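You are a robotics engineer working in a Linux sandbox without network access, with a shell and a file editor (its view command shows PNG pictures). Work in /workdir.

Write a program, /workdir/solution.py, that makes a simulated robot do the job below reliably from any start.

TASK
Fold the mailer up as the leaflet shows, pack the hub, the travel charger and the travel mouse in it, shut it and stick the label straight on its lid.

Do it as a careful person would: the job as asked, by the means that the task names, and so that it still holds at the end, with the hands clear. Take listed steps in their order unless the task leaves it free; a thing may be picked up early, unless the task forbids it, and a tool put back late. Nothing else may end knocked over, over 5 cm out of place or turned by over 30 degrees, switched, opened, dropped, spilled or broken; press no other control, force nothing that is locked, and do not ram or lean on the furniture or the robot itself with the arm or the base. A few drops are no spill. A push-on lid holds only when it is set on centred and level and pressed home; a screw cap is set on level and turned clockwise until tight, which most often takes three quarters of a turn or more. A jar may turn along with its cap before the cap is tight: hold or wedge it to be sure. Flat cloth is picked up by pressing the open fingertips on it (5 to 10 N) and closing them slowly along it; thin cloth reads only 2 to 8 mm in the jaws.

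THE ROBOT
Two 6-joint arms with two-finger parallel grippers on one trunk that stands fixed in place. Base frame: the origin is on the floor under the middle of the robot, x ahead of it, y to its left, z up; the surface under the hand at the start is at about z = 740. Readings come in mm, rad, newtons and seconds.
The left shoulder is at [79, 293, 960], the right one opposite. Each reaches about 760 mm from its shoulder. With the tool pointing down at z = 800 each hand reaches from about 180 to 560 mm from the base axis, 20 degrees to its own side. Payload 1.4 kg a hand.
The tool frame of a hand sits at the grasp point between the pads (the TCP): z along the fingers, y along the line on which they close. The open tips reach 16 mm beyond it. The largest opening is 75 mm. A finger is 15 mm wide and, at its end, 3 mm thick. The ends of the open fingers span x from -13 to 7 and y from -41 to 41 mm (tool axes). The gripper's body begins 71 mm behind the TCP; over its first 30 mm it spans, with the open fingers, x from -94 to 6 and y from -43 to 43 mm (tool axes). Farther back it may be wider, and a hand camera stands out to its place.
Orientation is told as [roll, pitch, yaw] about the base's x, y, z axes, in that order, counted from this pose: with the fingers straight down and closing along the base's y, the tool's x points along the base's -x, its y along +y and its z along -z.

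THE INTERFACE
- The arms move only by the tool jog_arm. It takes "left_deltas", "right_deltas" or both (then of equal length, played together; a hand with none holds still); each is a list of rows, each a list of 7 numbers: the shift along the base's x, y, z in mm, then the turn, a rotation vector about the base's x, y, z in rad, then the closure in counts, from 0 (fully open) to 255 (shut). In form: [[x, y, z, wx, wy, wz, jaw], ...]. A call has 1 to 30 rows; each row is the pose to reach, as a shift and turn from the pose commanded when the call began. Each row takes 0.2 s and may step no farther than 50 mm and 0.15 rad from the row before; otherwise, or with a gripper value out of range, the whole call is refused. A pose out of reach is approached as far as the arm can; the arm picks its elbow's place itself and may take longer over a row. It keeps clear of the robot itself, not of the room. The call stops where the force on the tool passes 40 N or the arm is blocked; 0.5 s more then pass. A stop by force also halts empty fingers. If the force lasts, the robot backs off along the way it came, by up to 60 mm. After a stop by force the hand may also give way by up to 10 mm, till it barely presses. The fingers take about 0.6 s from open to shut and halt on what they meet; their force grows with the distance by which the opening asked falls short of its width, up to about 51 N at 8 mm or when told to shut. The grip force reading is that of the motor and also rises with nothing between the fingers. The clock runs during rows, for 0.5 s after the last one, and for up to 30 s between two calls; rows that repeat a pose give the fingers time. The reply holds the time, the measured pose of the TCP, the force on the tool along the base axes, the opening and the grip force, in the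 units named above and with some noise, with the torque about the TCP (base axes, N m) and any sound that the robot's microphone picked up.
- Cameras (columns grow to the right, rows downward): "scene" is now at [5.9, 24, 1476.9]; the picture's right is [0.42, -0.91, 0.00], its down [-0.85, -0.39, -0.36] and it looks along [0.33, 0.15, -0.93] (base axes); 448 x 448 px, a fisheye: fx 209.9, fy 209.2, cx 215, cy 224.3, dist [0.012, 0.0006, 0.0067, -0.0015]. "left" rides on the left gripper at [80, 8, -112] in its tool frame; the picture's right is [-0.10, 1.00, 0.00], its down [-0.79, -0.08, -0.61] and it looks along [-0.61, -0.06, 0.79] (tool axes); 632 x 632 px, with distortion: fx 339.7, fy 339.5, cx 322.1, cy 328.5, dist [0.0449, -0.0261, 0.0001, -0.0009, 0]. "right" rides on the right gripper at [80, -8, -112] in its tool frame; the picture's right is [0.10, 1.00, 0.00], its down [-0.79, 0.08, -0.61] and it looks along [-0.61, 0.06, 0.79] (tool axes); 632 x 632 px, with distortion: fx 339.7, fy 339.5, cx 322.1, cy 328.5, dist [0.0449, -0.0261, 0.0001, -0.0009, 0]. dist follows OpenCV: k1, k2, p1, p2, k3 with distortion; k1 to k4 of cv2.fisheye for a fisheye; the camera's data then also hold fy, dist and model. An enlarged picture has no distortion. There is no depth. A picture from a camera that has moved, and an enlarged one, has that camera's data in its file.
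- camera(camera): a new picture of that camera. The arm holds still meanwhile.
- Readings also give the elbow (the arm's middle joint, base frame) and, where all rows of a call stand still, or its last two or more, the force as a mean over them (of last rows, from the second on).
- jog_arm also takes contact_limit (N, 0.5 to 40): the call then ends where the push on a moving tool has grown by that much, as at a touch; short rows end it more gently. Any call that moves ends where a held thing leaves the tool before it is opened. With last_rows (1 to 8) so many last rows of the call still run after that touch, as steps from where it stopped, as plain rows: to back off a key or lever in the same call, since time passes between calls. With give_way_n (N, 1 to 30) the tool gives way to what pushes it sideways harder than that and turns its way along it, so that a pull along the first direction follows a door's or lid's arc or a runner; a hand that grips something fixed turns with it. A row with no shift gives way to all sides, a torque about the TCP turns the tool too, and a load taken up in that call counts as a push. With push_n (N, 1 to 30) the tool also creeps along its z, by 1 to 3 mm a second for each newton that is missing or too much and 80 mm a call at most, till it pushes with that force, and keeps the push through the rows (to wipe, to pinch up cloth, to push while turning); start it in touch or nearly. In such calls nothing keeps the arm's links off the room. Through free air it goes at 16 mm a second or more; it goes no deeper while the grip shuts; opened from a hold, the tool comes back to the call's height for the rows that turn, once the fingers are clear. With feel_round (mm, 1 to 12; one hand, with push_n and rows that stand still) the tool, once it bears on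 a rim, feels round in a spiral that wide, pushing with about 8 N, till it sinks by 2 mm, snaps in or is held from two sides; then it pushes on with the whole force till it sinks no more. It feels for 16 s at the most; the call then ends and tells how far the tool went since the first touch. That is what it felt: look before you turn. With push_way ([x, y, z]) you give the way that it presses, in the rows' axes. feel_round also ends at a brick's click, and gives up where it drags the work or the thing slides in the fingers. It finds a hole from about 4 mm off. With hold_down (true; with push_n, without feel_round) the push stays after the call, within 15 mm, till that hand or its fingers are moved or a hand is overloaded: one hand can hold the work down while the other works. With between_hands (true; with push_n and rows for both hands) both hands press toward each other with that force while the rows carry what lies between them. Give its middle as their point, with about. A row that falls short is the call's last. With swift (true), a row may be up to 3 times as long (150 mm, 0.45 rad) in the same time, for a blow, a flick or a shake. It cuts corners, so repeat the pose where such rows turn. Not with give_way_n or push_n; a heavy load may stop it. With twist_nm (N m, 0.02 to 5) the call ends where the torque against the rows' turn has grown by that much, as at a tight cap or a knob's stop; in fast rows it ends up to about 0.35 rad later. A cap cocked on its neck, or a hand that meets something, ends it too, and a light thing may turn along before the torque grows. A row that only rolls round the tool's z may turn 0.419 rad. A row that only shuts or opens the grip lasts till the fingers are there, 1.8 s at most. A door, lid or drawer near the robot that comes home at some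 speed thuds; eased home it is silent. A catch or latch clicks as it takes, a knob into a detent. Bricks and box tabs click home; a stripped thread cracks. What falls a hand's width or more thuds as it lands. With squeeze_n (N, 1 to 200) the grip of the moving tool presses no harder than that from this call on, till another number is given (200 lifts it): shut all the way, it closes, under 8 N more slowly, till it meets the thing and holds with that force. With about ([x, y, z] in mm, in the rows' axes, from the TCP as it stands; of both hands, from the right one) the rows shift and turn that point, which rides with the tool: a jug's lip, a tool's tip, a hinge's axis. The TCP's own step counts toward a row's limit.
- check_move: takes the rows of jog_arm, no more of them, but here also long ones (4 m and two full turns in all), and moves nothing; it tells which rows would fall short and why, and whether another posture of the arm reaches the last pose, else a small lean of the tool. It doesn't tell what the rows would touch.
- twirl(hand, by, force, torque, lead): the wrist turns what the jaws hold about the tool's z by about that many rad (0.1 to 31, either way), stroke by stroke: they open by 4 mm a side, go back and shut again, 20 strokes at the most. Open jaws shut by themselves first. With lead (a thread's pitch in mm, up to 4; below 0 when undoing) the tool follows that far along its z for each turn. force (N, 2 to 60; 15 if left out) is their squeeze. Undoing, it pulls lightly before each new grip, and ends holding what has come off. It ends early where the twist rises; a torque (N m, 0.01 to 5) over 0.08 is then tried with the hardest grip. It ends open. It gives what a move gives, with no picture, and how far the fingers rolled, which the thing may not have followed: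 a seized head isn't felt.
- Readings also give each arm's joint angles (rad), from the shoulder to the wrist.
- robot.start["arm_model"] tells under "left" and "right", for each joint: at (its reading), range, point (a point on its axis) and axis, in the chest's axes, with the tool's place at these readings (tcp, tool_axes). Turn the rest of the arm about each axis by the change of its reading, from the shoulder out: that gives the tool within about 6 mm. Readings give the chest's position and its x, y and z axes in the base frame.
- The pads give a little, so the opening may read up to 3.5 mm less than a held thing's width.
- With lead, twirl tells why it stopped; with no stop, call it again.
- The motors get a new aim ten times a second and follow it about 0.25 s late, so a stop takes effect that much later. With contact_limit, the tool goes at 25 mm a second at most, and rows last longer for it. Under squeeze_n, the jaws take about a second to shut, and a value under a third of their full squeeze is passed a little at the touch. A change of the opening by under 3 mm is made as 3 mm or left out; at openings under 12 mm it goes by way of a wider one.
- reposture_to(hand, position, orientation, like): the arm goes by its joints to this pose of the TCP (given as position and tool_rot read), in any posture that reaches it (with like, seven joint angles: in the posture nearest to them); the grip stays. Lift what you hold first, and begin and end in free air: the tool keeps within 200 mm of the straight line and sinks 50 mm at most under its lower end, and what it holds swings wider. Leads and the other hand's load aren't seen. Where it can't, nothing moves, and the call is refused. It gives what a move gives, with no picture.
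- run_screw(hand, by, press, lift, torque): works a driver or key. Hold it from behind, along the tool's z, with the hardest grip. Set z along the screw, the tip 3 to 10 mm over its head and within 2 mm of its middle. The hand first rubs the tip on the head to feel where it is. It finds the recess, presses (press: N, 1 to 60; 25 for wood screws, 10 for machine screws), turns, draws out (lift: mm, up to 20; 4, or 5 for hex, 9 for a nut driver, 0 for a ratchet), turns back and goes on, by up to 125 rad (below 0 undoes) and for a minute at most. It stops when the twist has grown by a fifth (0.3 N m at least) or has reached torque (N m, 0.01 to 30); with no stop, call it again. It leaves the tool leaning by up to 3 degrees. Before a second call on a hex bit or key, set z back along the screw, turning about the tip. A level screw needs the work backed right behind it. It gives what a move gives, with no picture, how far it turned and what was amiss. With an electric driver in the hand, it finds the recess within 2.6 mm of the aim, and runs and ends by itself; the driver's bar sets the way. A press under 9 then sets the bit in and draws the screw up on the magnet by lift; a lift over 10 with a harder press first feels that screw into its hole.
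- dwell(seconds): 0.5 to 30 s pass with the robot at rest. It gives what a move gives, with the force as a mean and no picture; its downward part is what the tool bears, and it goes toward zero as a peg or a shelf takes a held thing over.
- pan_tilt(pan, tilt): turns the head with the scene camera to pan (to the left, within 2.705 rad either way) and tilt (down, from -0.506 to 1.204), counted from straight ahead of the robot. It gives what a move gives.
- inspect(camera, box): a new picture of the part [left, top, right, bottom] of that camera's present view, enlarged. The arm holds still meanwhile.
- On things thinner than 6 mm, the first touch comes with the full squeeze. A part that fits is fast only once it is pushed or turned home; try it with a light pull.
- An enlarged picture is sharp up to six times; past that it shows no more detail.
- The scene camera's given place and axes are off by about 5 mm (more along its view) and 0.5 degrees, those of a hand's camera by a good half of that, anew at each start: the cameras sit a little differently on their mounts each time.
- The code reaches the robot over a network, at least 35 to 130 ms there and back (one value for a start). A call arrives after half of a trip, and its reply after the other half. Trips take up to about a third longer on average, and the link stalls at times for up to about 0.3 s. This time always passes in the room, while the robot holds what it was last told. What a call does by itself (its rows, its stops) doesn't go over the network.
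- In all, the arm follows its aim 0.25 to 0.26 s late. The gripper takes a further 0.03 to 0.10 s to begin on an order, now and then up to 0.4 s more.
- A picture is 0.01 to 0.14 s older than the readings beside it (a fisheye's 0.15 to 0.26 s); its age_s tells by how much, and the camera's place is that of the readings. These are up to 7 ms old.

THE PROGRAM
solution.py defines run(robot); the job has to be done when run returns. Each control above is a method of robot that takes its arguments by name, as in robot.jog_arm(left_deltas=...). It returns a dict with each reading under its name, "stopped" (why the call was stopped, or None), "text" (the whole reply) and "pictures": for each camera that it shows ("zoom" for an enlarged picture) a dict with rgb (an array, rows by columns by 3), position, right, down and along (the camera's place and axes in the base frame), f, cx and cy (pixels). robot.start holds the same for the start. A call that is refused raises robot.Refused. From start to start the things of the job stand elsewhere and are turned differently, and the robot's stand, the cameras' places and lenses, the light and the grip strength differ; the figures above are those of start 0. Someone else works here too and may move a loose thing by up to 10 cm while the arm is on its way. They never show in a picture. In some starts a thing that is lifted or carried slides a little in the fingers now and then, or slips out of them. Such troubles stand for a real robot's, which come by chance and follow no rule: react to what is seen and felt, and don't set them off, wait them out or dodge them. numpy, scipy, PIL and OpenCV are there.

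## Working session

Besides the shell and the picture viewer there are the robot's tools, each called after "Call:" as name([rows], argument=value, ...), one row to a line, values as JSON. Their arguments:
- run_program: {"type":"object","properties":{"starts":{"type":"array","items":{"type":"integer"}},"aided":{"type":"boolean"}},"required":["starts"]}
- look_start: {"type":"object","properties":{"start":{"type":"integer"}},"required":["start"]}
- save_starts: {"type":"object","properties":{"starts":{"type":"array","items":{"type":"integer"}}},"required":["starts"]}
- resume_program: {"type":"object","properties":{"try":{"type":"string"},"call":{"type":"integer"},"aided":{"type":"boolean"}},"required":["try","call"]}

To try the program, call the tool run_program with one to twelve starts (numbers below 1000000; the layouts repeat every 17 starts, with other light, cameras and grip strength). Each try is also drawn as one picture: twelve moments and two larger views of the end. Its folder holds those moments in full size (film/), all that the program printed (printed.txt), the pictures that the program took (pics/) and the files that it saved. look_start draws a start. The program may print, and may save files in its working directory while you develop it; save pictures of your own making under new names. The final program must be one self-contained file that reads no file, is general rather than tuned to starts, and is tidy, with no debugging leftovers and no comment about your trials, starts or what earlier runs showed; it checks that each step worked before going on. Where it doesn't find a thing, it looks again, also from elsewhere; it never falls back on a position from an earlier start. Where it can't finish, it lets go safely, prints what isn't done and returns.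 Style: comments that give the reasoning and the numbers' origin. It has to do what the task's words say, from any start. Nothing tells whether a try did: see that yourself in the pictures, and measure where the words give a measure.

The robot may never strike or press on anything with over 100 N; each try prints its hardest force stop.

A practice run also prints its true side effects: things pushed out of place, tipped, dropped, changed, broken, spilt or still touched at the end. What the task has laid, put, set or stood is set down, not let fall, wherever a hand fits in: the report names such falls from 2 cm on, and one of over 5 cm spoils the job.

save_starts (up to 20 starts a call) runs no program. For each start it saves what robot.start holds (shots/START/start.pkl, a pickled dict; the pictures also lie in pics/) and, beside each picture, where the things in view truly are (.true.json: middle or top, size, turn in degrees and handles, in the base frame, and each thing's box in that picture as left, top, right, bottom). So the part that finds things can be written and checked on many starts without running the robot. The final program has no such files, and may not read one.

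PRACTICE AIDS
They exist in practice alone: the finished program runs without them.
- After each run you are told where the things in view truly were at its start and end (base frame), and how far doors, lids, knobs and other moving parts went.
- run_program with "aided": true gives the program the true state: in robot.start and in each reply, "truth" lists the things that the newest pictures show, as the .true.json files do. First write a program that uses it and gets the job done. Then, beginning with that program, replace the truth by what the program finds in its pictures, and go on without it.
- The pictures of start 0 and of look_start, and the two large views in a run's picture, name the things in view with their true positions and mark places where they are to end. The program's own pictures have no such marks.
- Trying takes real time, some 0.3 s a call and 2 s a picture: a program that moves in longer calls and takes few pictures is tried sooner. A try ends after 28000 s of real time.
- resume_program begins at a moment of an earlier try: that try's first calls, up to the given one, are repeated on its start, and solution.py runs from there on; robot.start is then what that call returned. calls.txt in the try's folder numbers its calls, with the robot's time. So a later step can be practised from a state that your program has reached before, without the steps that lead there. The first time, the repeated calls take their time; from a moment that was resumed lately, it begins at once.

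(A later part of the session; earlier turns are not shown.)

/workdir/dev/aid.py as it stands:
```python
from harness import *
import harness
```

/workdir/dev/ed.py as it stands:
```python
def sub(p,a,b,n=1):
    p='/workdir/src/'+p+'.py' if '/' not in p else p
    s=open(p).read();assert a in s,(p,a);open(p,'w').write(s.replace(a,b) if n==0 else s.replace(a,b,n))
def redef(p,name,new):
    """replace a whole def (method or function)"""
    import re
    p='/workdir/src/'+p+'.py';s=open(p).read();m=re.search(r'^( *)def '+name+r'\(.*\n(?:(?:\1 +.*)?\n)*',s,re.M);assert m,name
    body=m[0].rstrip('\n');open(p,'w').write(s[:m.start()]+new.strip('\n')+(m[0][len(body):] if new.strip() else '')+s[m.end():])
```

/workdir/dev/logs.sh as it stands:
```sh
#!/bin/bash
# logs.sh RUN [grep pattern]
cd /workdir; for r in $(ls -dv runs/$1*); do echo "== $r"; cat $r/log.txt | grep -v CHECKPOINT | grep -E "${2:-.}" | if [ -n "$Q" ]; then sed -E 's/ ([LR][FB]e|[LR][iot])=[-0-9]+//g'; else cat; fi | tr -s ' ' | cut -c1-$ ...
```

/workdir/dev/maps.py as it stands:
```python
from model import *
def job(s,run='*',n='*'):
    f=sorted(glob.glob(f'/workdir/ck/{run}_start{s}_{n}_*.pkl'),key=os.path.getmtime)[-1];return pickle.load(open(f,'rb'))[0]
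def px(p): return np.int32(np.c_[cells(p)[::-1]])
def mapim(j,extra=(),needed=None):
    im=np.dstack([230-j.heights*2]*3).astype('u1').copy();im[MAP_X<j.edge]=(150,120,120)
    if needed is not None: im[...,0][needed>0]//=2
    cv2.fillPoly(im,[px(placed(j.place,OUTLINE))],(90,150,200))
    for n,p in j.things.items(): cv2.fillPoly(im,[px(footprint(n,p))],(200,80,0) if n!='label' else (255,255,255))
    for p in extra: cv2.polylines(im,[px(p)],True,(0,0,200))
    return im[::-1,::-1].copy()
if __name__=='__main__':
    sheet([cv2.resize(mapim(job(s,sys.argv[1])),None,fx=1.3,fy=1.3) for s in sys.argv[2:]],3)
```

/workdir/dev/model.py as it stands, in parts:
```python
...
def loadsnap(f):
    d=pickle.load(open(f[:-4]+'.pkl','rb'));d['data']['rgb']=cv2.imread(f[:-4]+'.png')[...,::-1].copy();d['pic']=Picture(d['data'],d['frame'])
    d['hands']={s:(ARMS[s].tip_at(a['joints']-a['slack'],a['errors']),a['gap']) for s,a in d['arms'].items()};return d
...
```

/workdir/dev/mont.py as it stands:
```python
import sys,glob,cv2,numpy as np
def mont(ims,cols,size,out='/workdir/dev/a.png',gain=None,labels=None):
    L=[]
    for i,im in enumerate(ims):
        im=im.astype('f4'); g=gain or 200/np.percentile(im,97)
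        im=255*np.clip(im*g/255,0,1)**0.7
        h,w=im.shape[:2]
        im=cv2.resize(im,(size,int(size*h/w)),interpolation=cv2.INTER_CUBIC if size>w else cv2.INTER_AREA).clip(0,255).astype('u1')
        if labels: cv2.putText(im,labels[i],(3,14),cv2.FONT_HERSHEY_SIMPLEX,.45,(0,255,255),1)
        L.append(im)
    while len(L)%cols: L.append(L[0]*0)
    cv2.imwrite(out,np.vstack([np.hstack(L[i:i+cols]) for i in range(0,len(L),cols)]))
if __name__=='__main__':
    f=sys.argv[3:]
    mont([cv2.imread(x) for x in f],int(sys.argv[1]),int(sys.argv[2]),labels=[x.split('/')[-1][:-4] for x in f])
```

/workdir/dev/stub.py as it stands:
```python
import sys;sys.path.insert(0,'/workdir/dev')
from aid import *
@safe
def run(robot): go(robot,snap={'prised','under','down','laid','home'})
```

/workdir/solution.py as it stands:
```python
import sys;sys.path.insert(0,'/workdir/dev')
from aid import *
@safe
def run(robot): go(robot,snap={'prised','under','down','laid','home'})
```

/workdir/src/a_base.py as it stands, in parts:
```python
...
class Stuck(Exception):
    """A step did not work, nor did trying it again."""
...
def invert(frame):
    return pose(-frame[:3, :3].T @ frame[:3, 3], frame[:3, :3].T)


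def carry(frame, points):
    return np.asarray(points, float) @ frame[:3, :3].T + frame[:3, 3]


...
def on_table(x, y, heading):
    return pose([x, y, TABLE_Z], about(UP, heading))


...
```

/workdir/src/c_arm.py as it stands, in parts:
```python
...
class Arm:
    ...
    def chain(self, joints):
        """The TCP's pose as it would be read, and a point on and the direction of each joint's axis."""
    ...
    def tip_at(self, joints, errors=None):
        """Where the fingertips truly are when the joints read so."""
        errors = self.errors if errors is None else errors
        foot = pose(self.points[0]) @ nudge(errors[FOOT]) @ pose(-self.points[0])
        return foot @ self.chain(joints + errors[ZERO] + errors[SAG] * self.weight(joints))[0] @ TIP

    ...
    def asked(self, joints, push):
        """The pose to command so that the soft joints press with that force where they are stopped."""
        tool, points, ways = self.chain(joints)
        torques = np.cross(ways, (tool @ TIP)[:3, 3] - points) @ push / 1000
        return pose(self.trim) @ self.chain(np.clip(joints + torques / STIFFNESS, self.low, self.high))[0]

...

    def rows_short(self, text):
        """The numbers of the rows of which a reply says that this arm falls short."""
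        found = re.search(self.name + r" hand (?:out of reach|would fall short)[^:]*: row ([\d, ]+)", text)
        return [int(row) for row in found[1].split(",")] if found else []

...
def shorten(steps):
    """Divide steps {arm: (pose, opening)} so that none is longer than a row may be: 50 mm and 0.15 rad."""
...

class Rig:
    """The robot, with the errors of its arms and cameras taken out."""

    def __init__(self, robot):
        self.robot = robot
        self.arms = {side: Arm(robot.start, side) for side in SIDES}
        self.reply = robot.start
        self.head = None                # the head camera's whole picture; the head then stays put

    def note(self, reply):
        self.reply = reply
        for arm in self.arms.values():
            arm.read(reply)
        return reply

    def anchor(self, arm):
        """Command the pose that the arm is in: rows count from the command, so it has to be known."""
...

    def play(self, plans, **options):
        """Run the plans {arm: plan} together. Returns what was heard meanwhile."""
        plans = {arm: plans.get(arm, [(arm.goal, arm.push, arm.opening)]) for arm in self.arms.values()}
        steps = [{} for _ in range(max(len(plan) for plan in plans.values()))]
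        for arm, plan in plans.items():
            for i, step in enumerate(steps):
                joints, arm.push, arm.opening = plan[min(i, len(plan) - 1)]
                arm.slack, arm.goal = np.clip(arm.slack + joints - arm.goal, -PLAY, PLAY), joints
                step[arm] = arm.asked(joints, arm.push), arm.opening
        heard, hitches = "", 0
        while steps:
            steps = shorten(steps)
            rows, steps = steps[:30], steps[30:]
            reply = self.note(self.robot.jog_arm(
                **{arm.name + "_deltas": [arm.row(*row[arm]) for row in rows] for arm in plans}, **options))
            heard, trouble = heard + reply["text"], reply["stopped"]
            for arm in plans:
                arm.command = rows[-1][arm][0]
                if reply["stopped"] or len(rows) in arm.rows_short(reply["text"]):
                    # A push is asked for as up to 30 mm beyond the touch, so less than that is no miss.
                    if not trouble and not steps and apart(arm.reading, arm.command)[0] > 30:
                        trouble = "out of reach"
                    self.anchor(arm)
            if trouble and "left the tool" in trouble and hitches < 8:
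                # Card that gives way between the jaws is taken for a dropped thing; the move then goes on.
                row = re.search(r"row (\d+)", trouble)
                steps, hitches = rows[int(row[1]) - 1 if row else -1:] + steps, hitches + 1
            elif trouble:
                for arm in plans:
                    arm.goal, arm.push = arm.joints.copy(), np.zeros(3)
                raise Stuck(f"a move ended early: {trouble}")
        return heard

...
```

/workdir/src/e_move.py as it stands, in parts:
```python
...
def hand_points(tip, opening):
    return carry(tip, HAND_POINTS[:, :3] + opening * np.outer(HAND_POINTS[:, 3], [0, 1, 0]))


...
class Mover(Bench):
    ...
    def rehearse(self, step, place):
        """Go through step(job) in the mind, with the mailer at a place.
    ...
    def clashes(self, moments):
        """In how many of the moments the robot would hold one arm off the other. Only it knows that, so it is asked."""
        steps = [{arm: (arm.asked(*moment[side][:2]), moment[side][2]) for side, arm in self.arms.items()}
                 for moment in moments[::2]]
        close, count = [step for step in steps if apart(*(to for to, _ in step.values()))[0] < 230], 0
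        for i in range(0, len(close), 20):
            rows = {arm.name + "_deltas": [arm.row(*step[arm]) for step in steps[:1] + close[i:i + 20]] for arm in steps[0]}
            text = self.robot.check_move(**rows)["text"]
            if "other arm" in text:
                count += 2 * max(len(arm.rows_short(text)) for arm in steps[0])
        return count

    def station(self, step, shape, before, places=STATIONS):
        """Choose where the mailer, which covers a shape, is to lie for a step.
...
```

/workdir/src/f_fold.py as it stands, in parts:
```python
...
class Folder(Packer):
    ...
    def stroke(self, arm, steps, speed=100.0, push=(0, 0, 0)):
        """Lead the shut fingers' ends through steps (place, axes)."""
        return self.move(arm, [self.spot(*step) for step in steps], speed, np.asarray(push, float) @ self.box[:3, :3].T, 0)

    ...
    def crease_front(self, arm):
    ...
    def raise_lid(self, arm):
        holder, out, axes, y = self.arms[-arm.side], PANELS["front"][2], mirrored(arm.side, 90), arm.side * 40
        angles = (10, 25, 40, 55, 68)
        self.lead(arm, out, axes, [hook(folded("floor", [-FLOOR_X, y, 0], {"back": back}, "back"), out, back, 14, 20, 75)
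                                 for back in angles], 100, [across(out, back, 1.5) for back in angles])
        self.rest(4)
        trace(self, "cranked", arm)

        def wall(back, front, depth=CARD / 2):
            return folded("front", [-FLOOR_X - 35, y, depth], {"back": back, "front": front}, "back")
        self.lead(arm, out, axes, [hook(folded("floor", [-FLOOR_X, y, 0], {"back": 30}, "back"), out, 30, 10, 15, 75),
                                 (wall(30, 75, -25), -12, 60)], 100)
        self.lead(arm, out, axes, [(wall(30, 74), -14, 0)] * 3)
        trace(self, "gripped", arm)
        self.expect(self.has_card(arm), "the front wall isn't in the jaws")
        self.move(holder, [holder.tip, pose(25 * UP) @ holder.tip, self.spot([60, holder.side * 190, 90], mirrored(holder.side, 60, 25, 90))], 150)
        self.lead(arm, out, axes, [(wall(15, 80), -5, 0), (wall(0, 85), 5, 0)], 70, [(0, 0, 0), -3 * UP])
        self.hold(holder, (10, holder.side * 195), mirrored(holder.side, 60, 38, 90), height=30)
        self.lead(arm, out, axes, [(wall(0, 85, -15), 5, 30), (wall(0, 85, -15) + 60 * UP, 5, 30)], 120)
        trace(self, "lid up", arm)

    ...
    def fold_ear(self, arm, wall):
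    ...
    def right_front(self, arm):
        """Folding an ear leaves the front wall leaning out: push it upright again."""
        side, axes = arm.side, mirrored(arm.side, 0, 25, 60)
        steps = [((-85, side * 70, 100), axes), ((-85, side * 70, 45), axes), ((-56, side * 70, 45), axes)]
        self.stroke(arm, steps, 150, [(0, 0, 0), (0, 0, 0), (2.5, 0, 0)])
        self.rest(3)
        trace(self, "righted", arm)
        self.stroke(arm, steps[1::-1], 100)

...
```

```bash
cd /workdir && Q=1 W=200 dev/logs.sh 086 "trouble|EXC|of reach|--- 12|force on"
```

```text
== runs/086_start0
 # 158 right hand out of reach, approached as far as the arm can: row 3 (row 3: the arm would meet the robot's body; short by 4.0 mm and 0.0 rad)
 # 264 right hand out of reach, approached as far as the arm can: row 18 (row 18: the arm would meet the robot's body; short by 6.0 mm and 0.017 rad)
 # 314 stopped in row 12 (left hand): the force on the tool passed its limit at 40 N (the readings are from after the stop); the commanded pose is now the measured one
[319] trouble a move ended early: stopped in row 12 (left hand): the force on the tool passed its limit at 40 N (the readings are from after the stop); the commanded pose is now the measured one: box 
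--- 12 the label [549] t=952.1
== runs/086_start3
--- 12 the label [521] t=872.5
[524] trouble the label is out of reach: box 331,-130,747 h-89 TILT 6 B=89 Lw=87 Rw=81 lid=-12 tuck=132 | l off [-0.4 0.4 -5. ] F [2 0 0] g0.0 | r off [2.2 0.8 1. ] F [2 0 1] g42.3
EXC Stuck('the label is out of reach') [('sol', 4), ('har', 146), ('e_m', 104), ('i_j', 72)]
== runs/086_start9
[344] trouble the side wall's tabs didn't click: box 353,-46,742 h-5 B=86 F~84 Lw=-2 Rw=-2 | l off [-0.5 0.1 -3.1] F [ 0 0 -1] g45.5 | r off [-1.7 -0.7 -4.2] F [-1 -1 9] g2.3
--- 12 the label [582] t=1007.6
 # 596 right hand out of reach, approached as far as the arm can: row 15 (row 15: the arm would meet the other arm; short by 4.0 mm and 0.035 rad)
[634] trouble the mailer isn't to be seen as it should be: box 285,-131,741 h-44 B=91 F~90 Rw=89 lid=88 tuck=92 | l off [-0.4 -3.4 -3.9] F [-1 0 0] g0.0 | r off [-12.3 -1.8 -1.1] F [-2 0 0] g8.5
EXC Stuck("the mailer isn't to be seen as it should be") [('sol', 4), ('har', 146), ('e_m', 103), ('e_b', 197), ('e_b', 211)]
== runs/086_start10
 # 474 stopped in row 1 (left hand): the force on the tool passed its limit at 40 N (the readings are from after the stop); the commanded pose is now the measured one
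[479] trouble a move ended early: stopped in row 1 (left hand): the force on the tool passed its limit at 40 N (the readings are from after the stop); the commanded pose is now the measured one: box 3
 # 480 stopped in row 2 (left hand): the force on the tool changed by as much as was asked; the commanded pose now lies on the row's line, as far along as the tool got
 # 588 stopped in row 6 (left hand): the force on the tool passed its limit at 49 N (the readings are from after the stop); the commanded pose is now the measured one
EXC Stuck('a move ended early: stopped in row 6 (left hand): the force on the tool passed its limit at 49 N (the readings are from after the stop); the commanded pose is now the measured one') [('sol'
== runs/086_start11
--- 12 the label [510] t=865.5
== runs/086_start12
EXC Stuck("the table's edge can't be found") [('sol', 4), ('har', 146), ('i_j', 55), ('e_b', 135)]
== runs/086_start13
 # 256 stopped in row 6 (left hand): the force on the tool passed its limit at 40 N (the readings are from after the stop); the commanded pose is now the measured one
[261] trouble a move ended early: stopped in row 6 (left hand): the force on the tool passed its limit at 40 N (the readings are from after the stop); the commanded pose is now the measured one: box 3
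EXC Stuck("the front wall isn't in the jaws") [('sol', 4), ('har', 146), ('e_m', 104), ('i_j', 60), ('f_f', 145), ('f_f', 94), ('e_m', 179)]
== runs/086_start14
EXC Stuck("the left hand can't reach [515. 65. 812.]") [('sol', 4), ('har', 146), ('i_j', 41), ('e_p', 109), ('e_p', 74), ('c_a', 234), ('c_a', 151)]
== runs/086_start15
 # 124 left hand out of reach, approached as far as the arm can: row 3 (row 3: the arm would meet the robot's body; short by 3.0 mm and 0.0 rad)
 # 125 left hand out of reach, approached as far as the arm can: row 1 (row 1: the arm would meet the robot's body; short by 5.0 mm and 0.0 rad)
 # 126 left hand out of reach, approached as far as the arm can: row 1 (row 1: the arm would meet the robot's body; short by 5.0 mm and 0.0 rad)
 # 127 left hand out of reach, approached as far as the arm can: row 1 (row 1: the arm would meet the robot's body; short by 5.0 mm and 0.0 rad)
 # 283 left hand out of reach, approached as far as the arm can: row 2 (row 2: the arm can't take that pose from this posture; short by 8.0 mm and 0.017 rad)
 # 285 stopped in row 4 (left hand): the force on the tool passed its limit at 74 N (the readings are from after the stop); the commanded pose is now the measured one
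[290] trouble a move ended early: stopped in row 4 (left hand): the force on the tool passed its limit at 74 N (the readings are from after the stop); the commanded pose is now the measured one: box 3
EXC Stuck("the front wall isn't in the jaws") [('sol', 4), ('har', 146), ('e_m', 104), ('i_j', 60), ('f_f', 145), ('f_f', 94), ('e_m', 179)]
== runs/086_start16
EXC Stuck("the arms can't reach round the mailer") [('sol', 4), ('har', 146), ('i_j', 39), ('i_j', 15), ('e_m', 158)]
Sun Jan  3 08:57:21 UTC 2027
```

```bash
cd /workdir
for s in 13 15 0; do echo == $s; sed -n '/--- 2/,/--- 4/p' runs/086_start$s/log.txt | grep -vE "CHECK|survey" | sed -E 's/ ([LR][FB]e|[LR][iotw])=[-0-9]+//g; s/\(the readings.*one//' | tr -s ' ' | cut -c1-200 | head -19; done
```

```text
== 13
--- 2 opening the blank [165] t=199.2
[181] dragged [314.8 -11.9 11.4] [285.5 -10. 0. ]
[195] dragged [283.1 -10.5 1.1] [285.5 -10. 0. ]
[200] tipped: box 284,-5,752 h1 TILT 17 B~16 F~-17 | r off [-3.2 -1.2 -0.1] F [0 1 2] g0.0
[203] under: box 284,-5,752 h1 TILT 16 B~16 F~-17 | l off [-3.6 0. 1.5] F [1 1 0] g75.0
[212] prised: box 286,-6,741 h0 B=38 F~-0 lid=11 | l off [ 0.7 4.7 -5.7] F [ 4 0 -2] g75.0
--- 3 the front and back walls [219] t=281.4
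[233] dragged [360.5 28.5 2.4] [365. 30. 0.]
[241] under: box 369,35,755 h3 TILT 14 B=14 F~14 | l off [-1.4 -0.1 -0.1] F [ 0 -1 2] g72.0
[243] gripped: box 397,37,791 h3 TILT 61 B=61 F=5 | l off [-3.4 2.5 -1.9] F [-1 -2 3] g2.7
[246] over: box 367,35,742 h3 B~0 F=135 | l off [-5. 2.6 -3.5] F [-7 0 3] g24.6
[247] over: box 367,35,741 h3 B~0 F=138 | l off [-4.1 3.2 -3.6] F [-7 -2 8] g24.6
[248] over: box 367,35,741 h3 B~0 F=141 | l off [-4.7 3.2 -4.5] F [-5 -1 16] g24.6
[250] free: box 367,35,749 h3 TILT 8 B=8 F=86 | l off [-2. 0.7 -0.4] F [0 0 1] g75.0
[252] cranked: box 395,37,791 h3 TILT 60 B=60 F=86 | l off [-10.2 0.3 -1.2] F [-4 2 0] g75.0
[254] gripped: box 372,36,766 h3 TILT 26 B=26 F=77 | l off [-0.1 -1. -0.6] F [-2 2 0] g2.4
 # 256 stopped in row 6 (left hand): the force on the tool passed its limit at 40 N 
[261] trouble a move ended early: stopped in row 6 (left hand): the force on the tool passed its limit at 40 N : box 364,38,742 h2 B=26 F=88 | l off [ 0.3 0.3 -0.1] F [-1 0 0] g2.4 | r off [-0.3 0.6 -
[283] dragged [341. 29.5 0.4] [365. 30. 0.]
== 15
--- 2 opening the blank [118] t=150.2
 # 124 left hand out of reach, approached as far as the arm can: row 3 (row 3: the arm would meet the robot's body; short by 3.0 mm and 0.0 rad)
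 # 125 left hand out of reach, approached as far as the arm can: row 1 (row 1: the arm would meet the robot's body; short by 5.0 mm and 0.0 rad)
 # 126 left hand out of reach, approached as far as the arm can: row 1 (row 1: the arm would meet the robot's body; short by 5.0 mm and 0.0 rad)
 # 127 left hand out of reach, approached as far as the arm can: row 1 (row 1: the arm would meet the robot's body; short by 5.0 mm and 0.0 rad)
[131] dragged [389.9 -55.5 -84.4] [242.5 -10. 0. ]
[144] dragged [343.8 -13.6 -63. ] [242.5 -10. 0. ]
[158] dragged [293.4 -18.7 -33.8] [242.5 -10. 0. ]
[172] dragged [238.2 -15.4 5.1] [242.5 -10. 0. ]
[185] dragged [229.8 -12.1 4.5] [242.5 -10. 0. ]
[199] dragged [239.5 -10. 1.2] [242.5 -10. 0. ]
[204] tipped: box 230,-15,758 h1 TILT 29 B~29 F~-29 | l off [16.7 -7.8 2.5] F [-1 0 5] g0.0
[207] under: box 232,-15,753 h1 TILT 20 B=-2 F~-20 | r off [-1.2 -0.5 1.5] F [1 0 0] g75.0
[216] prised: box 234,-14,741 h2 B=37 F~-0 lid=11 | r off [ 3.9 -3.9 -5.8] F [ 3 -1 -2] g75.0
--- 3 the front and back walls [223] t=311.4
[239] dragged [343.5 -36.5 6.6] [365. -30. 0.]
[250] dragged [351.5 -33. 4. ] [365. -30. 0.]
[261] dragged [365. -29. 0.] [365. -30. 0.]
[269] under: box 365,-34,754 h0 TILT 12 B=12 F~12 | r off [-0.1 0.4 0.1] F [1 0 2] g72.1
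== 0
--- 2 opening the blank [109] t=131.3
[123] dragged [433.2 29.3 111. ] [242.5 -10. 0. ]
[137] dragged [381.2 -0.5 81.3] [242.5 -10. 0. ]
[151] dragged [341.2 -14.7 56.3] [242.5 -10. 0. ]
 # 158 right hand out of reach, approached as far as the arm can: row 3 (row 3: the arm would meet the robot's body; short by 4.0 mm and 0.0 rad)
[166] dragged [298. -12.7 31.2] [242.5 -10. 0. ]
[179] dragged [254.7 -9.9 2.9] [242.5 -10. 0. ]
[192] dragged [244. -10.5 0.9] [242.5 -10. 0. ]
[197] tipped: box 238,-7,756 h0 TILT 21 B~20 F~-21 | l off [-0.8 0.9 0.2] F [1 0 2] g0.0
[200] under: box 239,-7,755 h0 TILT 19 B=-1 F~-19 | r off [-2.2 0. -1. ] F [-3 0 1] g74.8
[209] prised: box 241,-7,741 h1 B=38 F~-1 lid=11 | r off [ 1.6 -2.8 -7.1] F [ 4 -1 -2] g74.9
--- 3 the front and back walls [216] t=298.4
[232] dragged [318. -23.5 15.6] [355. -10. 0.]
[247] dragged [324. -19. 10.8] [355. -10. 0.]
[260] dragged [350. -9.5 1.6] [355. -10. 0.]
 # 264 right hand out of reach, approached as far as the arm can: row 18 (row 18: the arm would meet the robot's body; short by 6.0 mm and 0.017 rad)
[267] under: box 352,-6,755 h1 TILT 14 B=14 F~13 | r off [ 1.3 -0.1 4.5] F [ 0 0 -1] g69.0
[269] gripped: box 380,-6,792 h1 TILT 62 B=61 F=6 | r off [-3.4 -1.1 -3.4] F [-1 3 3] g2.6
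[272] over: box 350,-6,742 h1 B~0 F=136 | r off [-6.4 -1. -5.1] F [-9 -1 3] g24.4
```

```bash
cd /workdir && cat > dev/l.sh <<'E'
#!/bin/bash
# l.sh RUNDIR from to  (call numbers)
awk -v a=$2 -v b=$3 '{ if (match($0,/^ *(\[|# )[0-9]+/)) {s=substr($0,RSTART,RLENGTH);gsub(/[^0-9]/,"",s);n=s+0} if (n>=a&&n<=b) print }' /workdir/runs/$1/log.txt | grep -vE "CHECK${X:+|$X}" | sed -E "s/ (${H:-[LR][FB]e|[LR][iotw]})=[-0-9]+//g; s/\(the readings.*one//" | tr -s ' ' | cut -c1-${W:-190}
E
chmod +x dev/l.sh; dev/l.sh 086_start15 270 290; echo; dev/l.sh 086_start0 290 319; echo; H="[A-Z][A-Za-z]*" dev/l.sh 086_start10 455 480; sed -n 254,256p runs/086_start13/calls.txt | cut -c1-200
```

```text
[271] gripped: box 393,-34,801 h0 TILT 61 B=51 F=6 lid=10 | r off [-2.5 -1.2 -2.9] F [1 2 0] g2.2
[274] over: box 363,-34,745 h0 TILT 4 B=4 F=133 | r off [-11. -1.3 -2.5] F [-6 2 3] g24.7
[275] over: box 363,-34,743 h0 TILT 1 B=1 F=136 | r off [-11.8 -1.7 -5.8] F [-8 1 4] g24.8
[276] over: box 363,-35,741 h0 B~0 F=138 | r off [-12.3 -1.9 -8.1] F [-9 -2 8] g24.7
[278] free: box 365,-35,753 h0 TILT 11 B=11 F=82 | r off [ 0.3 -1.3 0.6] F [ 0 -1 1] g75.0
[280] cranked: box 394,-35,800 h0 TILT 62 B=53 F=82 lid=8 | r off [-5.8 -2.3 -2.1] F [-4 -1 0] g75.0
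[282] gripped: box 369,-35,766 h0 TILT 25 B=25 F=79 lid=1 | r off [-0.1 0.3 -1. ] F [-3 -2 0] g2.6
 # 283 left hand out of reach, approached as far as the arm can: row 2 (row 2: the arm can't take that pose from this posture; short by 8.0 mm and 0.017 rad)
 # 285 stopped in row 4 (left hand): the force on the tool passed its limit at 74 N 
[290] trouble a move ended early: stopped in row 4 (left hand): the force on the tool passed its limit at 74 N : box 363,-35,742 h0 B=3 F=85 | l off [-0.3 -0.6 0.2] F [-2 0 0] g0.0 | r off [

[290] back over: box 350,-8,741 h1 B~138 F~85 lid=19 tuck=1 | r off [ 5. 2.4 -0.7] F [ 0 -1 1] g0.0
[295] survey [353. -10. 1.8] err[0.9 0.3 0.2] 0.99 lid:7 | box 350,-8,742 h1 F~85
--- 4 the first side wall [296] t=451.0
[302] survey [353. -1.5 1.8] err[ 0.9 -0.2 0.2] 0.98 lid:14 | box 350,1,742 h1 B=86 F~85 lid=7
[305] survey [353. -7. 0.2] err[ 0.9 0.3 -0.4] 0.99 lid:14 | box 350,-5,742 h0 B=86 F~85 lid=7
[305] back gripped: box 350,-5,742 h0 B=86 F~85 lid=7 | r off [-2.6 2.2 -4.4] F [ 1 0 10] g2.3
[308] ear over: box 349,-6,742 h0 B=86 F=81 | l off [-4.5 -1.4 -0.4] F [1 1 1] g0.0
[312] ear over: box 349,-6,742 h0 B=87 F~81 | l off [0.8 0.1 1. ] F [-2 1 1] g0.0
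 # 314 stopped in row 12 (left hand): the force on the tool passed its limit at 40 N 
[319] trouble a move ended early: stopped in row 12 (left hand): the force on the tool passed its limit at 40 N : box 349,-6,742 h0 B=87 F=84 lid=6 | l off [-0.2 -0.3 0.1] F [1 0 0] g0.0 | r

[455] gripped: box 355,-1,741 h-2 lid=6 | l off [1.1 1.9 1.4] F [-1 -1 7] g54.4
[468] seek travel mouse (0.41,[414.9 289.5 29.8]) err[-2.4 -4.4 4.2]
[472] sight travel mouse 0.44 [-0.9 1.5 -1.4] err[-3.3 -2.9 2.8]
 # 474 stopped in row 1 (left hand): the force on the tool passed its limit at 40 N 
[479] trouble a move ended early: stopped in row 1 (left hand): the force on the tool passed its limit at 40 N : box 355,-1,741 h-2 lid=6 | l off [ 0.1 -0.3 0.2] F [ 0 -1 1] g40.4 | r off [ 
 # 480 stopped in row 2 (left hand): the force on the tool changed by as much as was asked; the commanded pose now lies on the row's line, as far along as the tool got
254 352.7 s jog_arm
255 356.3 s jog_arm
256 358.2 s jog_arm
```

```bash
cd /workdir && python3 dev/mont.py 3 520 $(ls runs/086_start15/snaps/*trouble.png runs/086_start0/snaps/*trouble.png runs/086_start13/snaps/*trouble.png runs/086_start10/snaps/*trouble_l.png runs/086_start10/snaps/045*sight.png runs/086_start0/snaps/*trouble_l.png -U); X=survey H="[A-Z][A-Za-z]*" dev/l.sh 086_start10 440 468; sed -n 450,458p runs/086_start10/calls.txt
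```

```text
[449] seek travel mouse (0.44,[404.4 297.1 22.6]) err[-4.9 -2.9 1. ]
[453] sight travel mouse 0.51 [ 1. 1.5 -0.2] err[-3.9 -1.4 0.8]
[455] gripped: box 355,-1,741 h-2 lid=6 | l off [1.1 1.9 1.4] F [-1 -1 7] g54.4
[468] seek travel mouse (0.41,[414.9 289.5 29.8]) err[-2.4 -4.4 4.2]
450 715.0 s jog_arm
451 716.2 s jog_arm
452 717.1 s jog_arm
453 717.2 s camera
454 719.1 s jog_arm
455 725.7 s jog_arm
456 727.4 s jog_arm
457 728.9 s jog_arm
458 729.7 s jog_arm
```

View /workdir/dev/a.png

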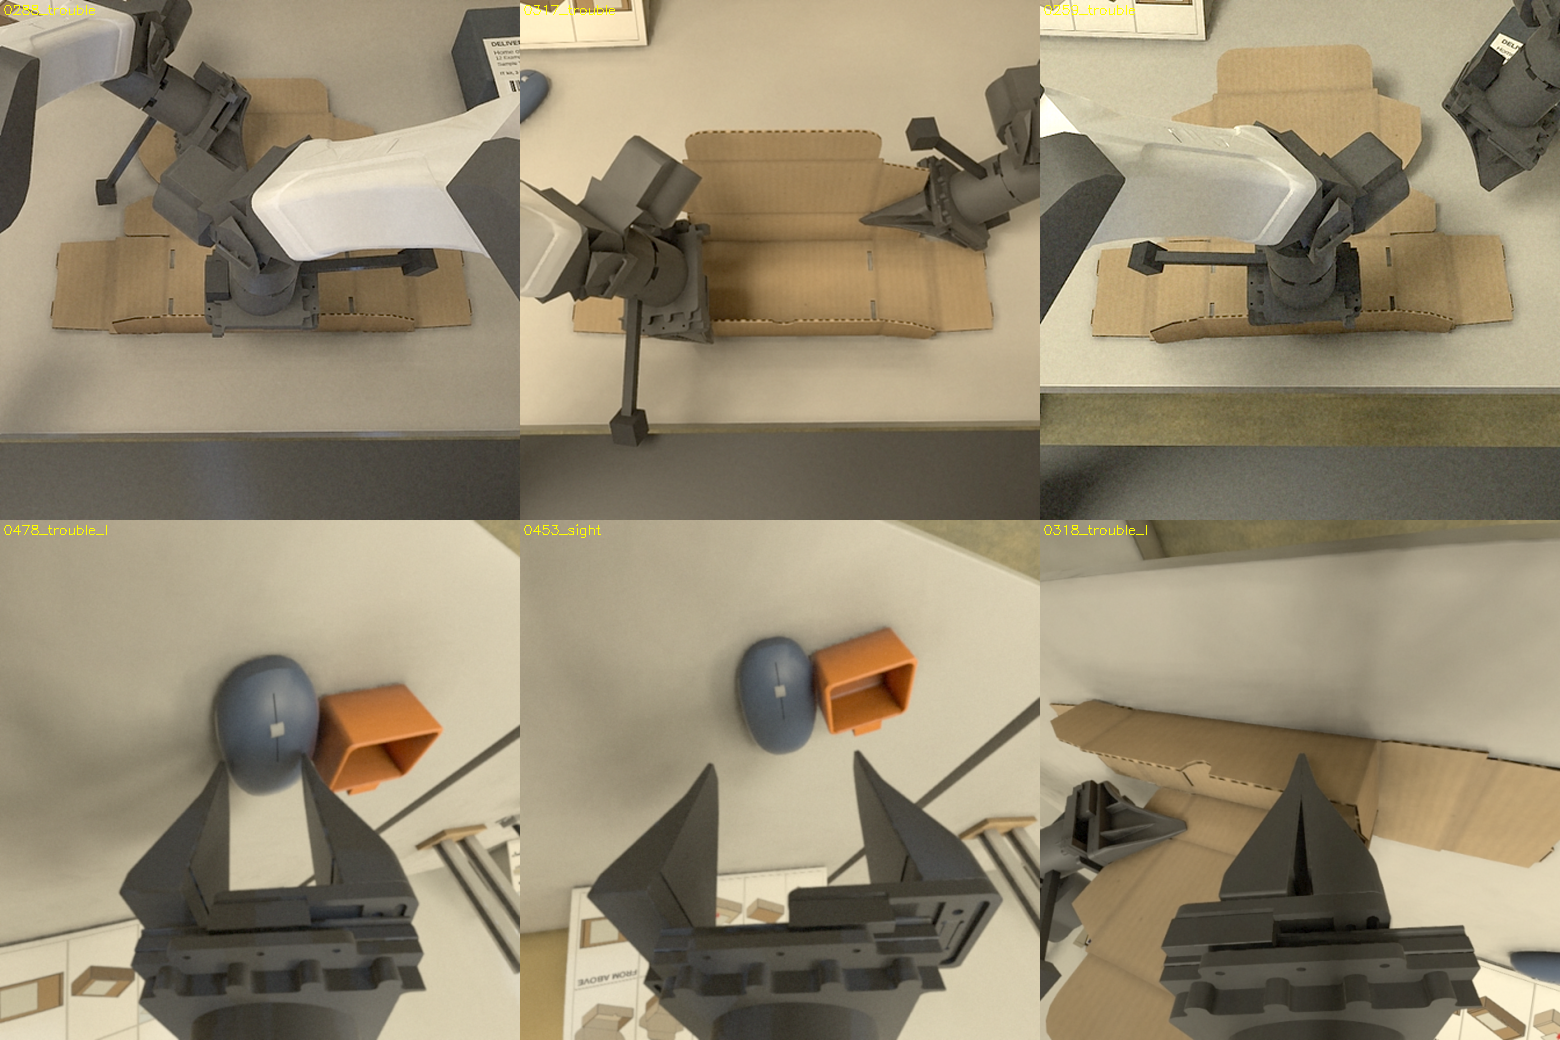

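```bash
cd /workdir/dev && cat > t37.py <<'E'
from maps import *
def show(j,moments,side,k0=0):
    a=j.arms[side]
    for i,m in enumerate(moments[k0:]):
        q,push,g=m[side];T=a.tip_at(q);P=hand_points(T,g);R=hand_points(a.asked(q,push)@TIP,g)
        f=lambda P:(lambda d:(round(d.min()),P[d.argmin()].round()))(np.max([P[:,0]-158,P[:,2]-855,790-P[:,2]],0))
        tool,pts,ways=a.chain(q);J=np.c_[np.cross(ways,tool[:3,3]-pts)/1000,ways]
        print(i,T[:3,3].round(),'true',*f(P),'read',*f(R),'amp %.0f'%np.linalg.norm(np.linalg.inv(J)[:3],2),np.degrees(q).round())
if __name__=='__main__':
    j=job(0,'086',296);j.__class__=Job
    _,_,m=j.rehearse(lambda t:(t.fold_ear(t.arms[1],'back'),t.right_front(t.arms[1])),[353,-7,0.2])
    show(j,m,1,len(m)-20);print(j.arms[1].errors[:6],j.arms[1].errors[6:12]*57)
E
python3 t37.py; sed -n '/--- 0/,/--- 2/p' ../runs/086_start10/log.txt | grep -E "seek|sight|note" | cut -c1-200
```

```text
0 [381. 130. 787.] true 123 [281. 121. 943.] read 138 [296. 127. 947.] amp 6 [  7.  25. 133.   3.  63.  85.]
1 [381. 140. 810.] true 123 [281. 131. 967.] read 138 [296. 137. 971.] amp 6 [  6.  21. 132.   9.  62.  83.]
2 [381. 150. 833.] true 130 [287. 154. 985.] read 139 [296. 147. 994.] amp 6 [  4.  17. 131.  16.  62.  81.]
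3 [368. 141. 834.] true 110 [268. 123. 960.] read 122 [280. 127. 965.] amp 6 [  6.  15. 132.  17.  63.  76.]
4 [356. 131. 835.] true 99 [257. 131. 951.] read 105 [258. 124. 960.] amp 6 [  9.  14. 132.  17.  64.  70.]
5 [343. 121. 836.] true 91 [249. 139. 945.] read 97 [248. 133. 952.] amp 6 [ 12.  12. 133.  18.  66.  65.]
6 [331. 111. 836.] true 86 [234. 135. 941.] read 90 [241. 140. 945.] amp 6 [ 15.  10. 133.  19.  67.  61.]
7 [318. 102. 837.] true 83 [219. 133. 938.] read 87 [226. 137. 942.] amp 6 [ 19.   9. 134.  19.  69.  56.]
8 [305.  92. 838.] true 80 [178. 118. 935.] read 85 [212. 135. 940.] amp 6 [ 23.   8. 134.  20.  71.  52.]
9 [293.  82. 839.] true 75 [165. 119. 930.] read 81 [170. 124. 936.] amp 6 [ 27.   6. 134.  21.  74.  48.]
10 [280.  72. 839.] true 72 [153. 121. 927.] read 77 [157. 126. 932.] amp 6 [ 31.   5. 134.  21.  76.  44.]
11 [268.  63. 840.] true 69 [143. 122. 924.] read 74 [146. 128. 929.] amp 6 [ 35.   4. 134.  22.  79.  40.]
12 [268.  63. 812.] true 41 [143. 122. 896.] read 46 [145. 128. 901.] amp 6 [ 36.   9. 137.  15.  79.  40.]
13 [268.  63. 785.] true 14 [143. 122. 869.] read 19 [145. 128. 874.] amp 6 [ 36.  14. 139.   7.  79.  40.]
14 [297.  63. 785.] true 14 [172. 122. 869.] read 21 [179. 126. 871.] amp 6 [ 32.  18. 133.  10.  77.  37.]
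15 [282.  63. 785.] true 14 [157. 122. 869.] read 17 [162. 127. 872.] amp 6 [ 34.  16. 136.   9.  78.  39.]
16 [268.  63. 785.] true 14 [143. 122. 869.] read 19 [145. 128. 874.] amp 6 [ 36.  14. 139.   7.  79.  40.]
17 [268.  63. 803.] true 32 [143. 122. 887.] read 37 [145. 128. 892.] amp 6 [ 36.  10. 138.  12.  79.  40.]
18 [268.  63. 822.] true 50 [143. 122. 905.] read 55 [145. 128. 910.] amp 6 [ 36.   7. 136.  17.  79.  40.]
19 [268.  63. 840.] true 68 [143. 122. 923.] read 74 [146. 128. 929.] amp 6 [ 35.   4. 134.  22.  79.  40.]
[-14.9  -8.1   1.    0.    0.    0. ] [-0.2 -0.4 -0.2 -3.2  1.  -2.8]
[55] seek label (0.57,[ 672.6 -374.5   17. ]) err[ 0.4 -0.8  0.4]
[55] seek travel mouse (0.55,[404.2 254.9  14.5]) err[-3.9 -2.1  3.9]
[55] seek travel charger (0.70,[ 444.  -360.9    7.7]) err[ 0.7 -0.7  1.1]
[55] seek hub (0.41,[598.9 281.1 -76. ]) err[-1.3 -1.7  1.4]
[75] note -1 1 (100.00,[321.5 -10.    0. ]) (50.00,[355. -10.   0.]) (65.00,[345. -10.   0.]) (15.00,[345. -10.   0.]) (15.00,[345. -10.   0.])
[79] sight travel mouse 0.37 [-9.4 -0.6  3. ] err[-13.3  -2.7   6.9]
[97] seek travel mouse (0.52,[407.2 265.5  12.7]) err[-2.9 -2.5  3.1]
[102] sight travel mouse 0.31 [3.4 3.4 1.8] err[0.5 0.9 4.9]
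[120] seek travel mouse (0.46,[410.3 277.4  23. ]) err[-2.9 -2.6  1.4]
[124] sight travel mouse 0.49 [-0.9  2.1  0.4] err[-3.8 -0.5  1.8]
[142] seek travel mouse (0.39,[407.3 289.9  24.8]) err[-1.  -3.1  6.2]
[146] sight travel mouse 0.43 [-2.1  1.5 -1.8] err[-3.1 -1.6  4.4]
[161] seek travel mouse (0.43,[405.3 297.4  19.4]) err[-2.  -0.6 -0.2]
```

```bash
cd /workdir/dev && cat > t38.py <<'E'
from maps import *
from t37 import show
for s in(0,13,15):
    d=loadsnap(glob.glob(f'/workdir/runs/086_start{s}/snaps/*trouble.png')[0]);j=job(s,'086')
    print(s,d['place'],*[(carry(invert(on_table(*d['place'])),j.arms[k].tip_at(d['arms'][k]['joints'])[:3,3]),np.degrees(d['arms'][k]['joints']).round()) for k in SIDES])
print(np.degrees(j.arms[1].low),np.degrees(j.arms[1].high))
j=job(15,'086',223);j.__class__=Job
def st(t):
    t.crease_front(t.arms[-1]);t.raise_lid(t.arms[-1])
c,_,m=j.rehearse(st,[365,-29,0]);print(c)
for x in m[-36:-8]: print(np.degrees(x[1][0]).round(),end=' ')
E
python3 t38.py; python3 mont.py 4 400 ../runs/086_start10/snaps/0{079,102,124,146}_sight.png;  H="[A-Z][A-Za-z]*" ./l.sh 086_start10 79 125 | grep gripped
```

```text
0 [353.   -7.    0.2] (array([-79.4,  68.2,  47. ]), array([ 35.,  14., 138.,   8.,  78.,  40.])) (array([ 57.6, -86.6,  40.7]), array([  8.,  41., 117.,  13.,  43., 101.]))
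13 [360.5  28.5   2.4] (array([-57. ,  40.7,  42.4]), array([ 51.,  28., 112.,  34.,  91., -34.])) (array([  59.3, -187.9,   89.4]), array([ 17.,  33.,  92.,  46.,  70., -47.]))
15 [365. -29.   0.] (array([112.8,   9.5,   9.8]), array([ 23.,  75.,  47.,  49.,  34., -34.])) (array([-58.3, -39.5,  43.3]), array([ 51.,  28., 112.,  35.,  94., -39.]))
[-146.9  -86.9    3.1  -86.9    3.1 -116.9] [171.9 116.9 173.9  86.9 176.9 116.9]
0
[ 25.  72.  48.  56.  46. -35.] [ 25.  72.  48.  56.  46. -35.] [ 25.  72.  48.  56.  46. -35.] [ 25.  70.  47.  60.  46. -35.] [ 24.  62.  59.  56.  50. -36.] [ 22.  55.  69.  53.  53. -38.] [ 21.  49.  76.  51.  57. -39.] [ 19.  43.  83.  50.  60. -41.] [ 17.  38.  89.  49.  64. -43.] [ 16.  33.  94.  48.  67. -45.] [ 16.  33.  94.  48.  67. -45.] [ 16.  33.  94.  48.  67. -45.] [ 16.  33.  94.  48.  67. -45.] [ 16.  33.  94.  48.  67. -45.] [ 16.  33.  94.  48.  67. -45.] [ 16.  33.  94.  48.  67. -45.] [ 16.  33.  94.  48.  67. -45.] [ 14.  31. 103.  41.  63. -46.] [ 12.  30. 110.  33.  58. -47.] [ 11.  31. 117.  26.  54. -49.] [ 11.  32. 118.  24.  54. -49.] [ 11.  33. 118.  23.  54. -49.] [ 11.  34. 118.  22.  54. -49.] [ 11.  35. 118.  20.  54. -49.] [ 11.  35. 118.  20.  54. -49.] [ 11.  35. 118.  20.  54. -49.] [ 11.  35. 118.  20.  54. -49.] [ 11.  35. 118.  20.  54. -49.] [81] gripped: box 463,-139,741 h124 B~0 F~-0 | l off [-0.8 -3.2 2.4] F [ 0 -1 3] g48.0
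[104] gripped: box 463,-139,741 h124 B~0 F~-0 | l off [ 1.4 -1.7 1.2] F [ 0 -1 3] g50.8
```

View /workdir/dev/a.png

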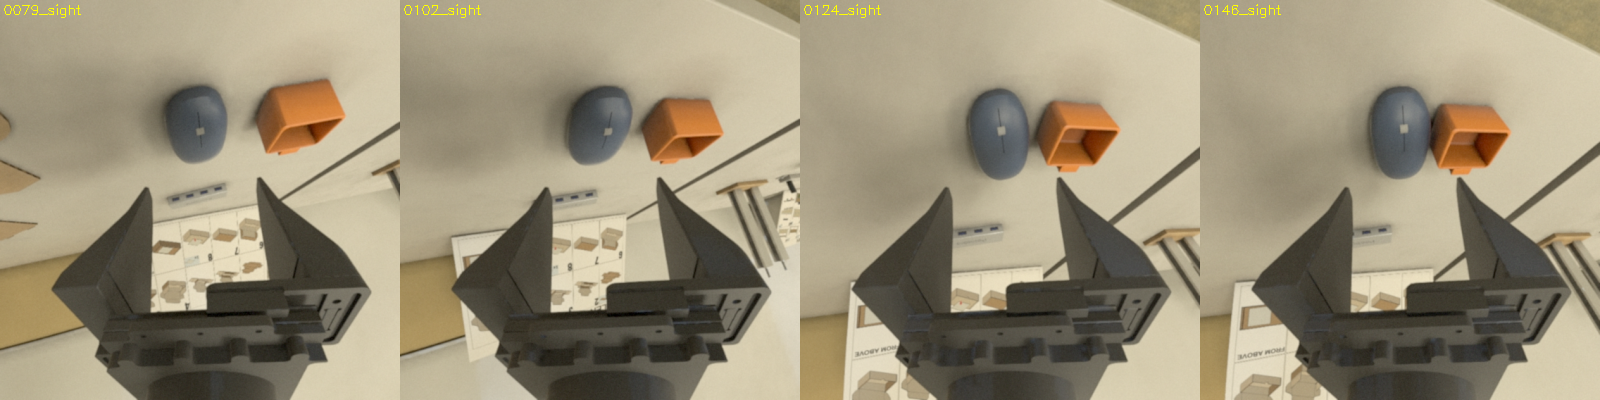

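```bash
cd /workdir/dev
cat > p1.py <<'E'
from ed import *
redef('c_arm','rows_short','')
redef('c_arm','play','''
    def play(self, plans, **options):
        """Run the plans {arm: plan} together. Returns what was heard meanwhile."""
        plans = {arm: plans.get(arm, [(arm.goal, arm.push, arm.opening)]) for arm in self.arms.values()}
        steps = [{} for _ in range(max(len(plan) for plan in plans.values()))]
        for arm, plan in plans.items():
            for i, step in enumerate(steps):
                joints, arm.push, arm.opening = plan[min(i, len(plan) - 1)]
                arm.slack, arm.goal = np.clip(arm.slack + joints - arm.goal, -PLAY, PLAY), joints
                step[arm] = arm.asked(joints, arm.push), arm.opening
        heard = ""
        while steps:
            steps = shorten(steps)
            reply = self.note(self.robot.jog_arm(
                **{arm.name + "_deltas": [arm.row(*step[arm]) for step in steps[:30]] for arm in plans}, **options))
            heard, stopped = heard + reply["text"], reply["stopped"]
            # A call ends with the row in which it is stopped or falls short.
            row = re.search(r"(?:stopped in|as the arm can:) row (\\d+)", reply["text"])
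            done = int(row[1]) if row else len(steps[:30])
            for arm in plans:
                arm.command = steps[done - 1][arm][0]
                if stopped or arm.name + " hand out of reach" in reply["text"]:
                    self.anchor(arm)
            if not harmless(stopped, heard):
                for arm in plans:
                    arm.goal, arm.push = arm.joints.copy(), np.zeros(3)
                raise Stuck(f"a move ended early ({(stopped or 'out of reach').split(' (the')[0]})")
            steps = steps[done - bool(stopped):]
        return heard
''')
sub('c_arm','''class Rig:''','''def harmless(stopped, heard):
    """Whether a move may go on, given why its last call was stopped and the text of all its calls."""
    if not stopped:
        return all(float(miss) < 25 for miss in re.findall(r"short by ([\\d.]+) mm", heard)) and heard.count("short by") < 20
    if "left the tool" in stopped:      # card that gives way between the jaws is taken for a dropped thing
        return heard.count("left the tool") < 9
    # Card that lands on its edge makes the force peak for a moment. What is truly in the way stops the hand again.
    return "passed its limit" in stopped and heard.count("passed its limit") < 2


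class Rig:''')
sub('e_move','''            text = self.robot.check_move(**rows)["text"]
            if "other arm" in text:
                count += 2 * max(len(arm.rows_short(text)) for arm in steps[0])
''','''            short = re.search(r"row ([\\d, ]+)\\(.*other arm", self.robot.check_move(**rows)["text"])
            count += 2 * len(short[1].split(",")) if short else 0
''')
sub('f_fold','''steps = [((-85, side * 70, 100), axes), ((-85, side * 70, 45), axes), ((-56, side * 70, 45), axes)]
        self.stroke(arm, steps, 150, [(0, 0, 0), (0, 0, 0), (2.5, 0, 0)])''','''steps = [((-88, side * 70, 100), axes), ((-88, side * 70, 45), axes), ((-56, side * 70, 45), axes)]
        self.stroke(arm, steps[:1], 150)
        self.stroke(arm, steps[1:], 70, [(0, 0, 0), (2.5, 0, 0)])''')
sub('f_fold','(wall(0, 85), 5, 0)], 70,','(wall(0, 85), 5, 0)], 40,')
E
python3 p1.py; python3 maps.py 086 10 14 16; for s in 11 3; do sed -n '/--- 11/,/--- 12/p' ../runs/086_start$s/log.txt | grep -vE "CHECK" | sed -E 's/ ([LR][FB]e|[LR][iot])=[-0-9]+//g' | tr -s ' ' | cut -c1-200; done
```

```text
--- 11 shutting the lid [484] t=814.3
[488] above: box 361,-14,741 h-1 B=89 Lw=82 lid=-8 tuck=65
[490] led: box 361,-14,741 h-1 B=91 F=90 Lw=83 Rw=86 lid=31 tuck=115 | r off [14.7 -0.4 8.3] F [ 1 1 10] g42.7 | l off [1. 0.5 0.2] F [3 0 0] g0.0
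[492] led: box 360,-14,743 h-1 TILT 2 B=91 F=90 Lw=84 Rw=86 lid=33 tuck=128 | r off [28.1 3.3 27.3] F [ 5 0 11] g43.7 | l off [-2.6 1.2 -0.3] F [-1 1 0] g0.0
[493] rolled: box 356,-14,741 h-1 B=91 F=90 Lw=86 Rw=86 lid=35 tuck=128 | r off [27.2 2.7 18.4] F [ 0 -2 11] g44.2 | l off [-2.6 1.2 -0.3] F [-2 1 -1] g0.0
[494] rolled: box 356,-14,741 h-1 B=91 F=90 Lw=87 Rw=88 lid=45 tuck=141 | r off [31.7 3.4 12.7] F [ 3 -2 10] g43.4 | l off [-2.6 1.2 -0.3] F [-1 0 1] g0.0
[495] rolled: box 354,-14,753 h-2 TILT 12 B=89 F=90 Lw=88 Rw=88 lid=63 tuck=142 | r off [39.9 0.1 10. ] F [ 0 -2 30] g45.2 | l off [-2.6 1.2 -0.4] F [-1 -1 -2] g0.0
[499] home: box 355,-13,754 h-2 TILT 13 B=89 F=90 Lw=88 Rw=88 lid=64 tuck=142 | l off [-1.4 1.2 0. ] F [-1 0 0] g0.0 | r off [41.2 0.6 9.7] F [ 0 -2 29] g45.2
 # 501 stopped in row 6 (right hand): the held thing left the tool; the commanded pose is now the measured one
[504] free: box 354,-15,741 h-2 B=90 F=90 Lw=86 Rw=86 lid=37 tuck=138
[509] survey [346.5 -17. 0. ] err[ 0.1 -1. 0.6] 0.91 lid:90 tuck:90 | box 350,-17,741 h-1 F~91 Lw=83 Rw=86
--- 12 the label [510] t=865.5
--- 11 shutting the lid [494] t=821.9
[497] above: box 368,19,741 h11 B=89 Lw=87 lid=-10 tuck=65
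[499] led: box 368,19,741 h11 B=91 F=90 Lw=87 Rw=82 lid=30 tuck=119 | r off [17.1 1.4 6.2] F [2 1 8] g42.6 | l off [ 0.3 -0.4 0.8] F [-1 0 1] g0.0
[501] led: box 366,19,742 h11 TILT 1 B=91 F=90 Lw=87 Rw=83 lid=33 tuck=128 | r off [30.1 4.8 25.3] F [4 2 8] g43.5 | l off [-2.9 0.7 -0.4] F [-1 1 1] g0.0
[502] rolled: box 365,19,742 h11 B=91 F=90 Lw=87 Rw=84 lid=33 tuck=128 | r off [31.3 4.7 19.4] F [ 2 0 10] g43.2 | l off [-2.9 0.7 -0.4] F [-2 0 2] g0.0
[503] rolled: box 365,19,741 h11 B=91 F=90 Lw=87 Rw=85 lid=34 tuck=137 | r off [40.1 4.6 15.1] F [ 2 -1 12] g43.5 | l off [-2.9 0.7 -0.4] F [-1 0 2] g0.0
[504] rolled: box 365,19,741 h11 B=91 F=90 Lw=87 Rw=86 lid=39 tuck=152 | r off [48.4 3.5 8.2] F [ 3 -2 19] g43.5 | l off [-2.9 0.7 -0.4] F [-1 -1 2] g0.0
[508] home: box 365,19,741 h11 B=91 F=90 Lw=87 Rw=86 lid=39 tuck=151 | l off [-2.9 0.7 -0.4] F [-1 0 1] g0.0 | r off [48.4 3.5 8.1] F [ 3 -1 19] g43.5
 # 510 stopped in row 5 (right hand): the held thing left the tool; the commanded pose is now the measured one
[513] free: box 354,16,741 h11 B=91 F=90 Lw=87 Rw=81 lid=14 tuck=133
[518] survey [ 379. -175. 0.4] err[ 48.2 -48. 89.6] 0.95 lid:90 tuck:90 | box 331,-130,747 h-89 TILT 6 B=89 Lw=87 Rw=81 lid=-12 tuck=132
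[519] survey [ 371. -170.5 -8.2] err[ 40.2 -43.5 81. ] 0.90 lid:90 tuck:90 | box 331,-130,747 h-89 TILT 6 B=89 Lw=87 Rw=81 lid=-12 tuck=132
[520] survey [ 368. -172. -11.] err[ 37.2 -45. 78.2] 0.90 lid:90 tuck:90 | box 331,-130,747 h-89 TILT 6 B=89 Lw=87 Rw=81 lid=-12 tuck=132
--- 12 the label [521] t=872.5
```

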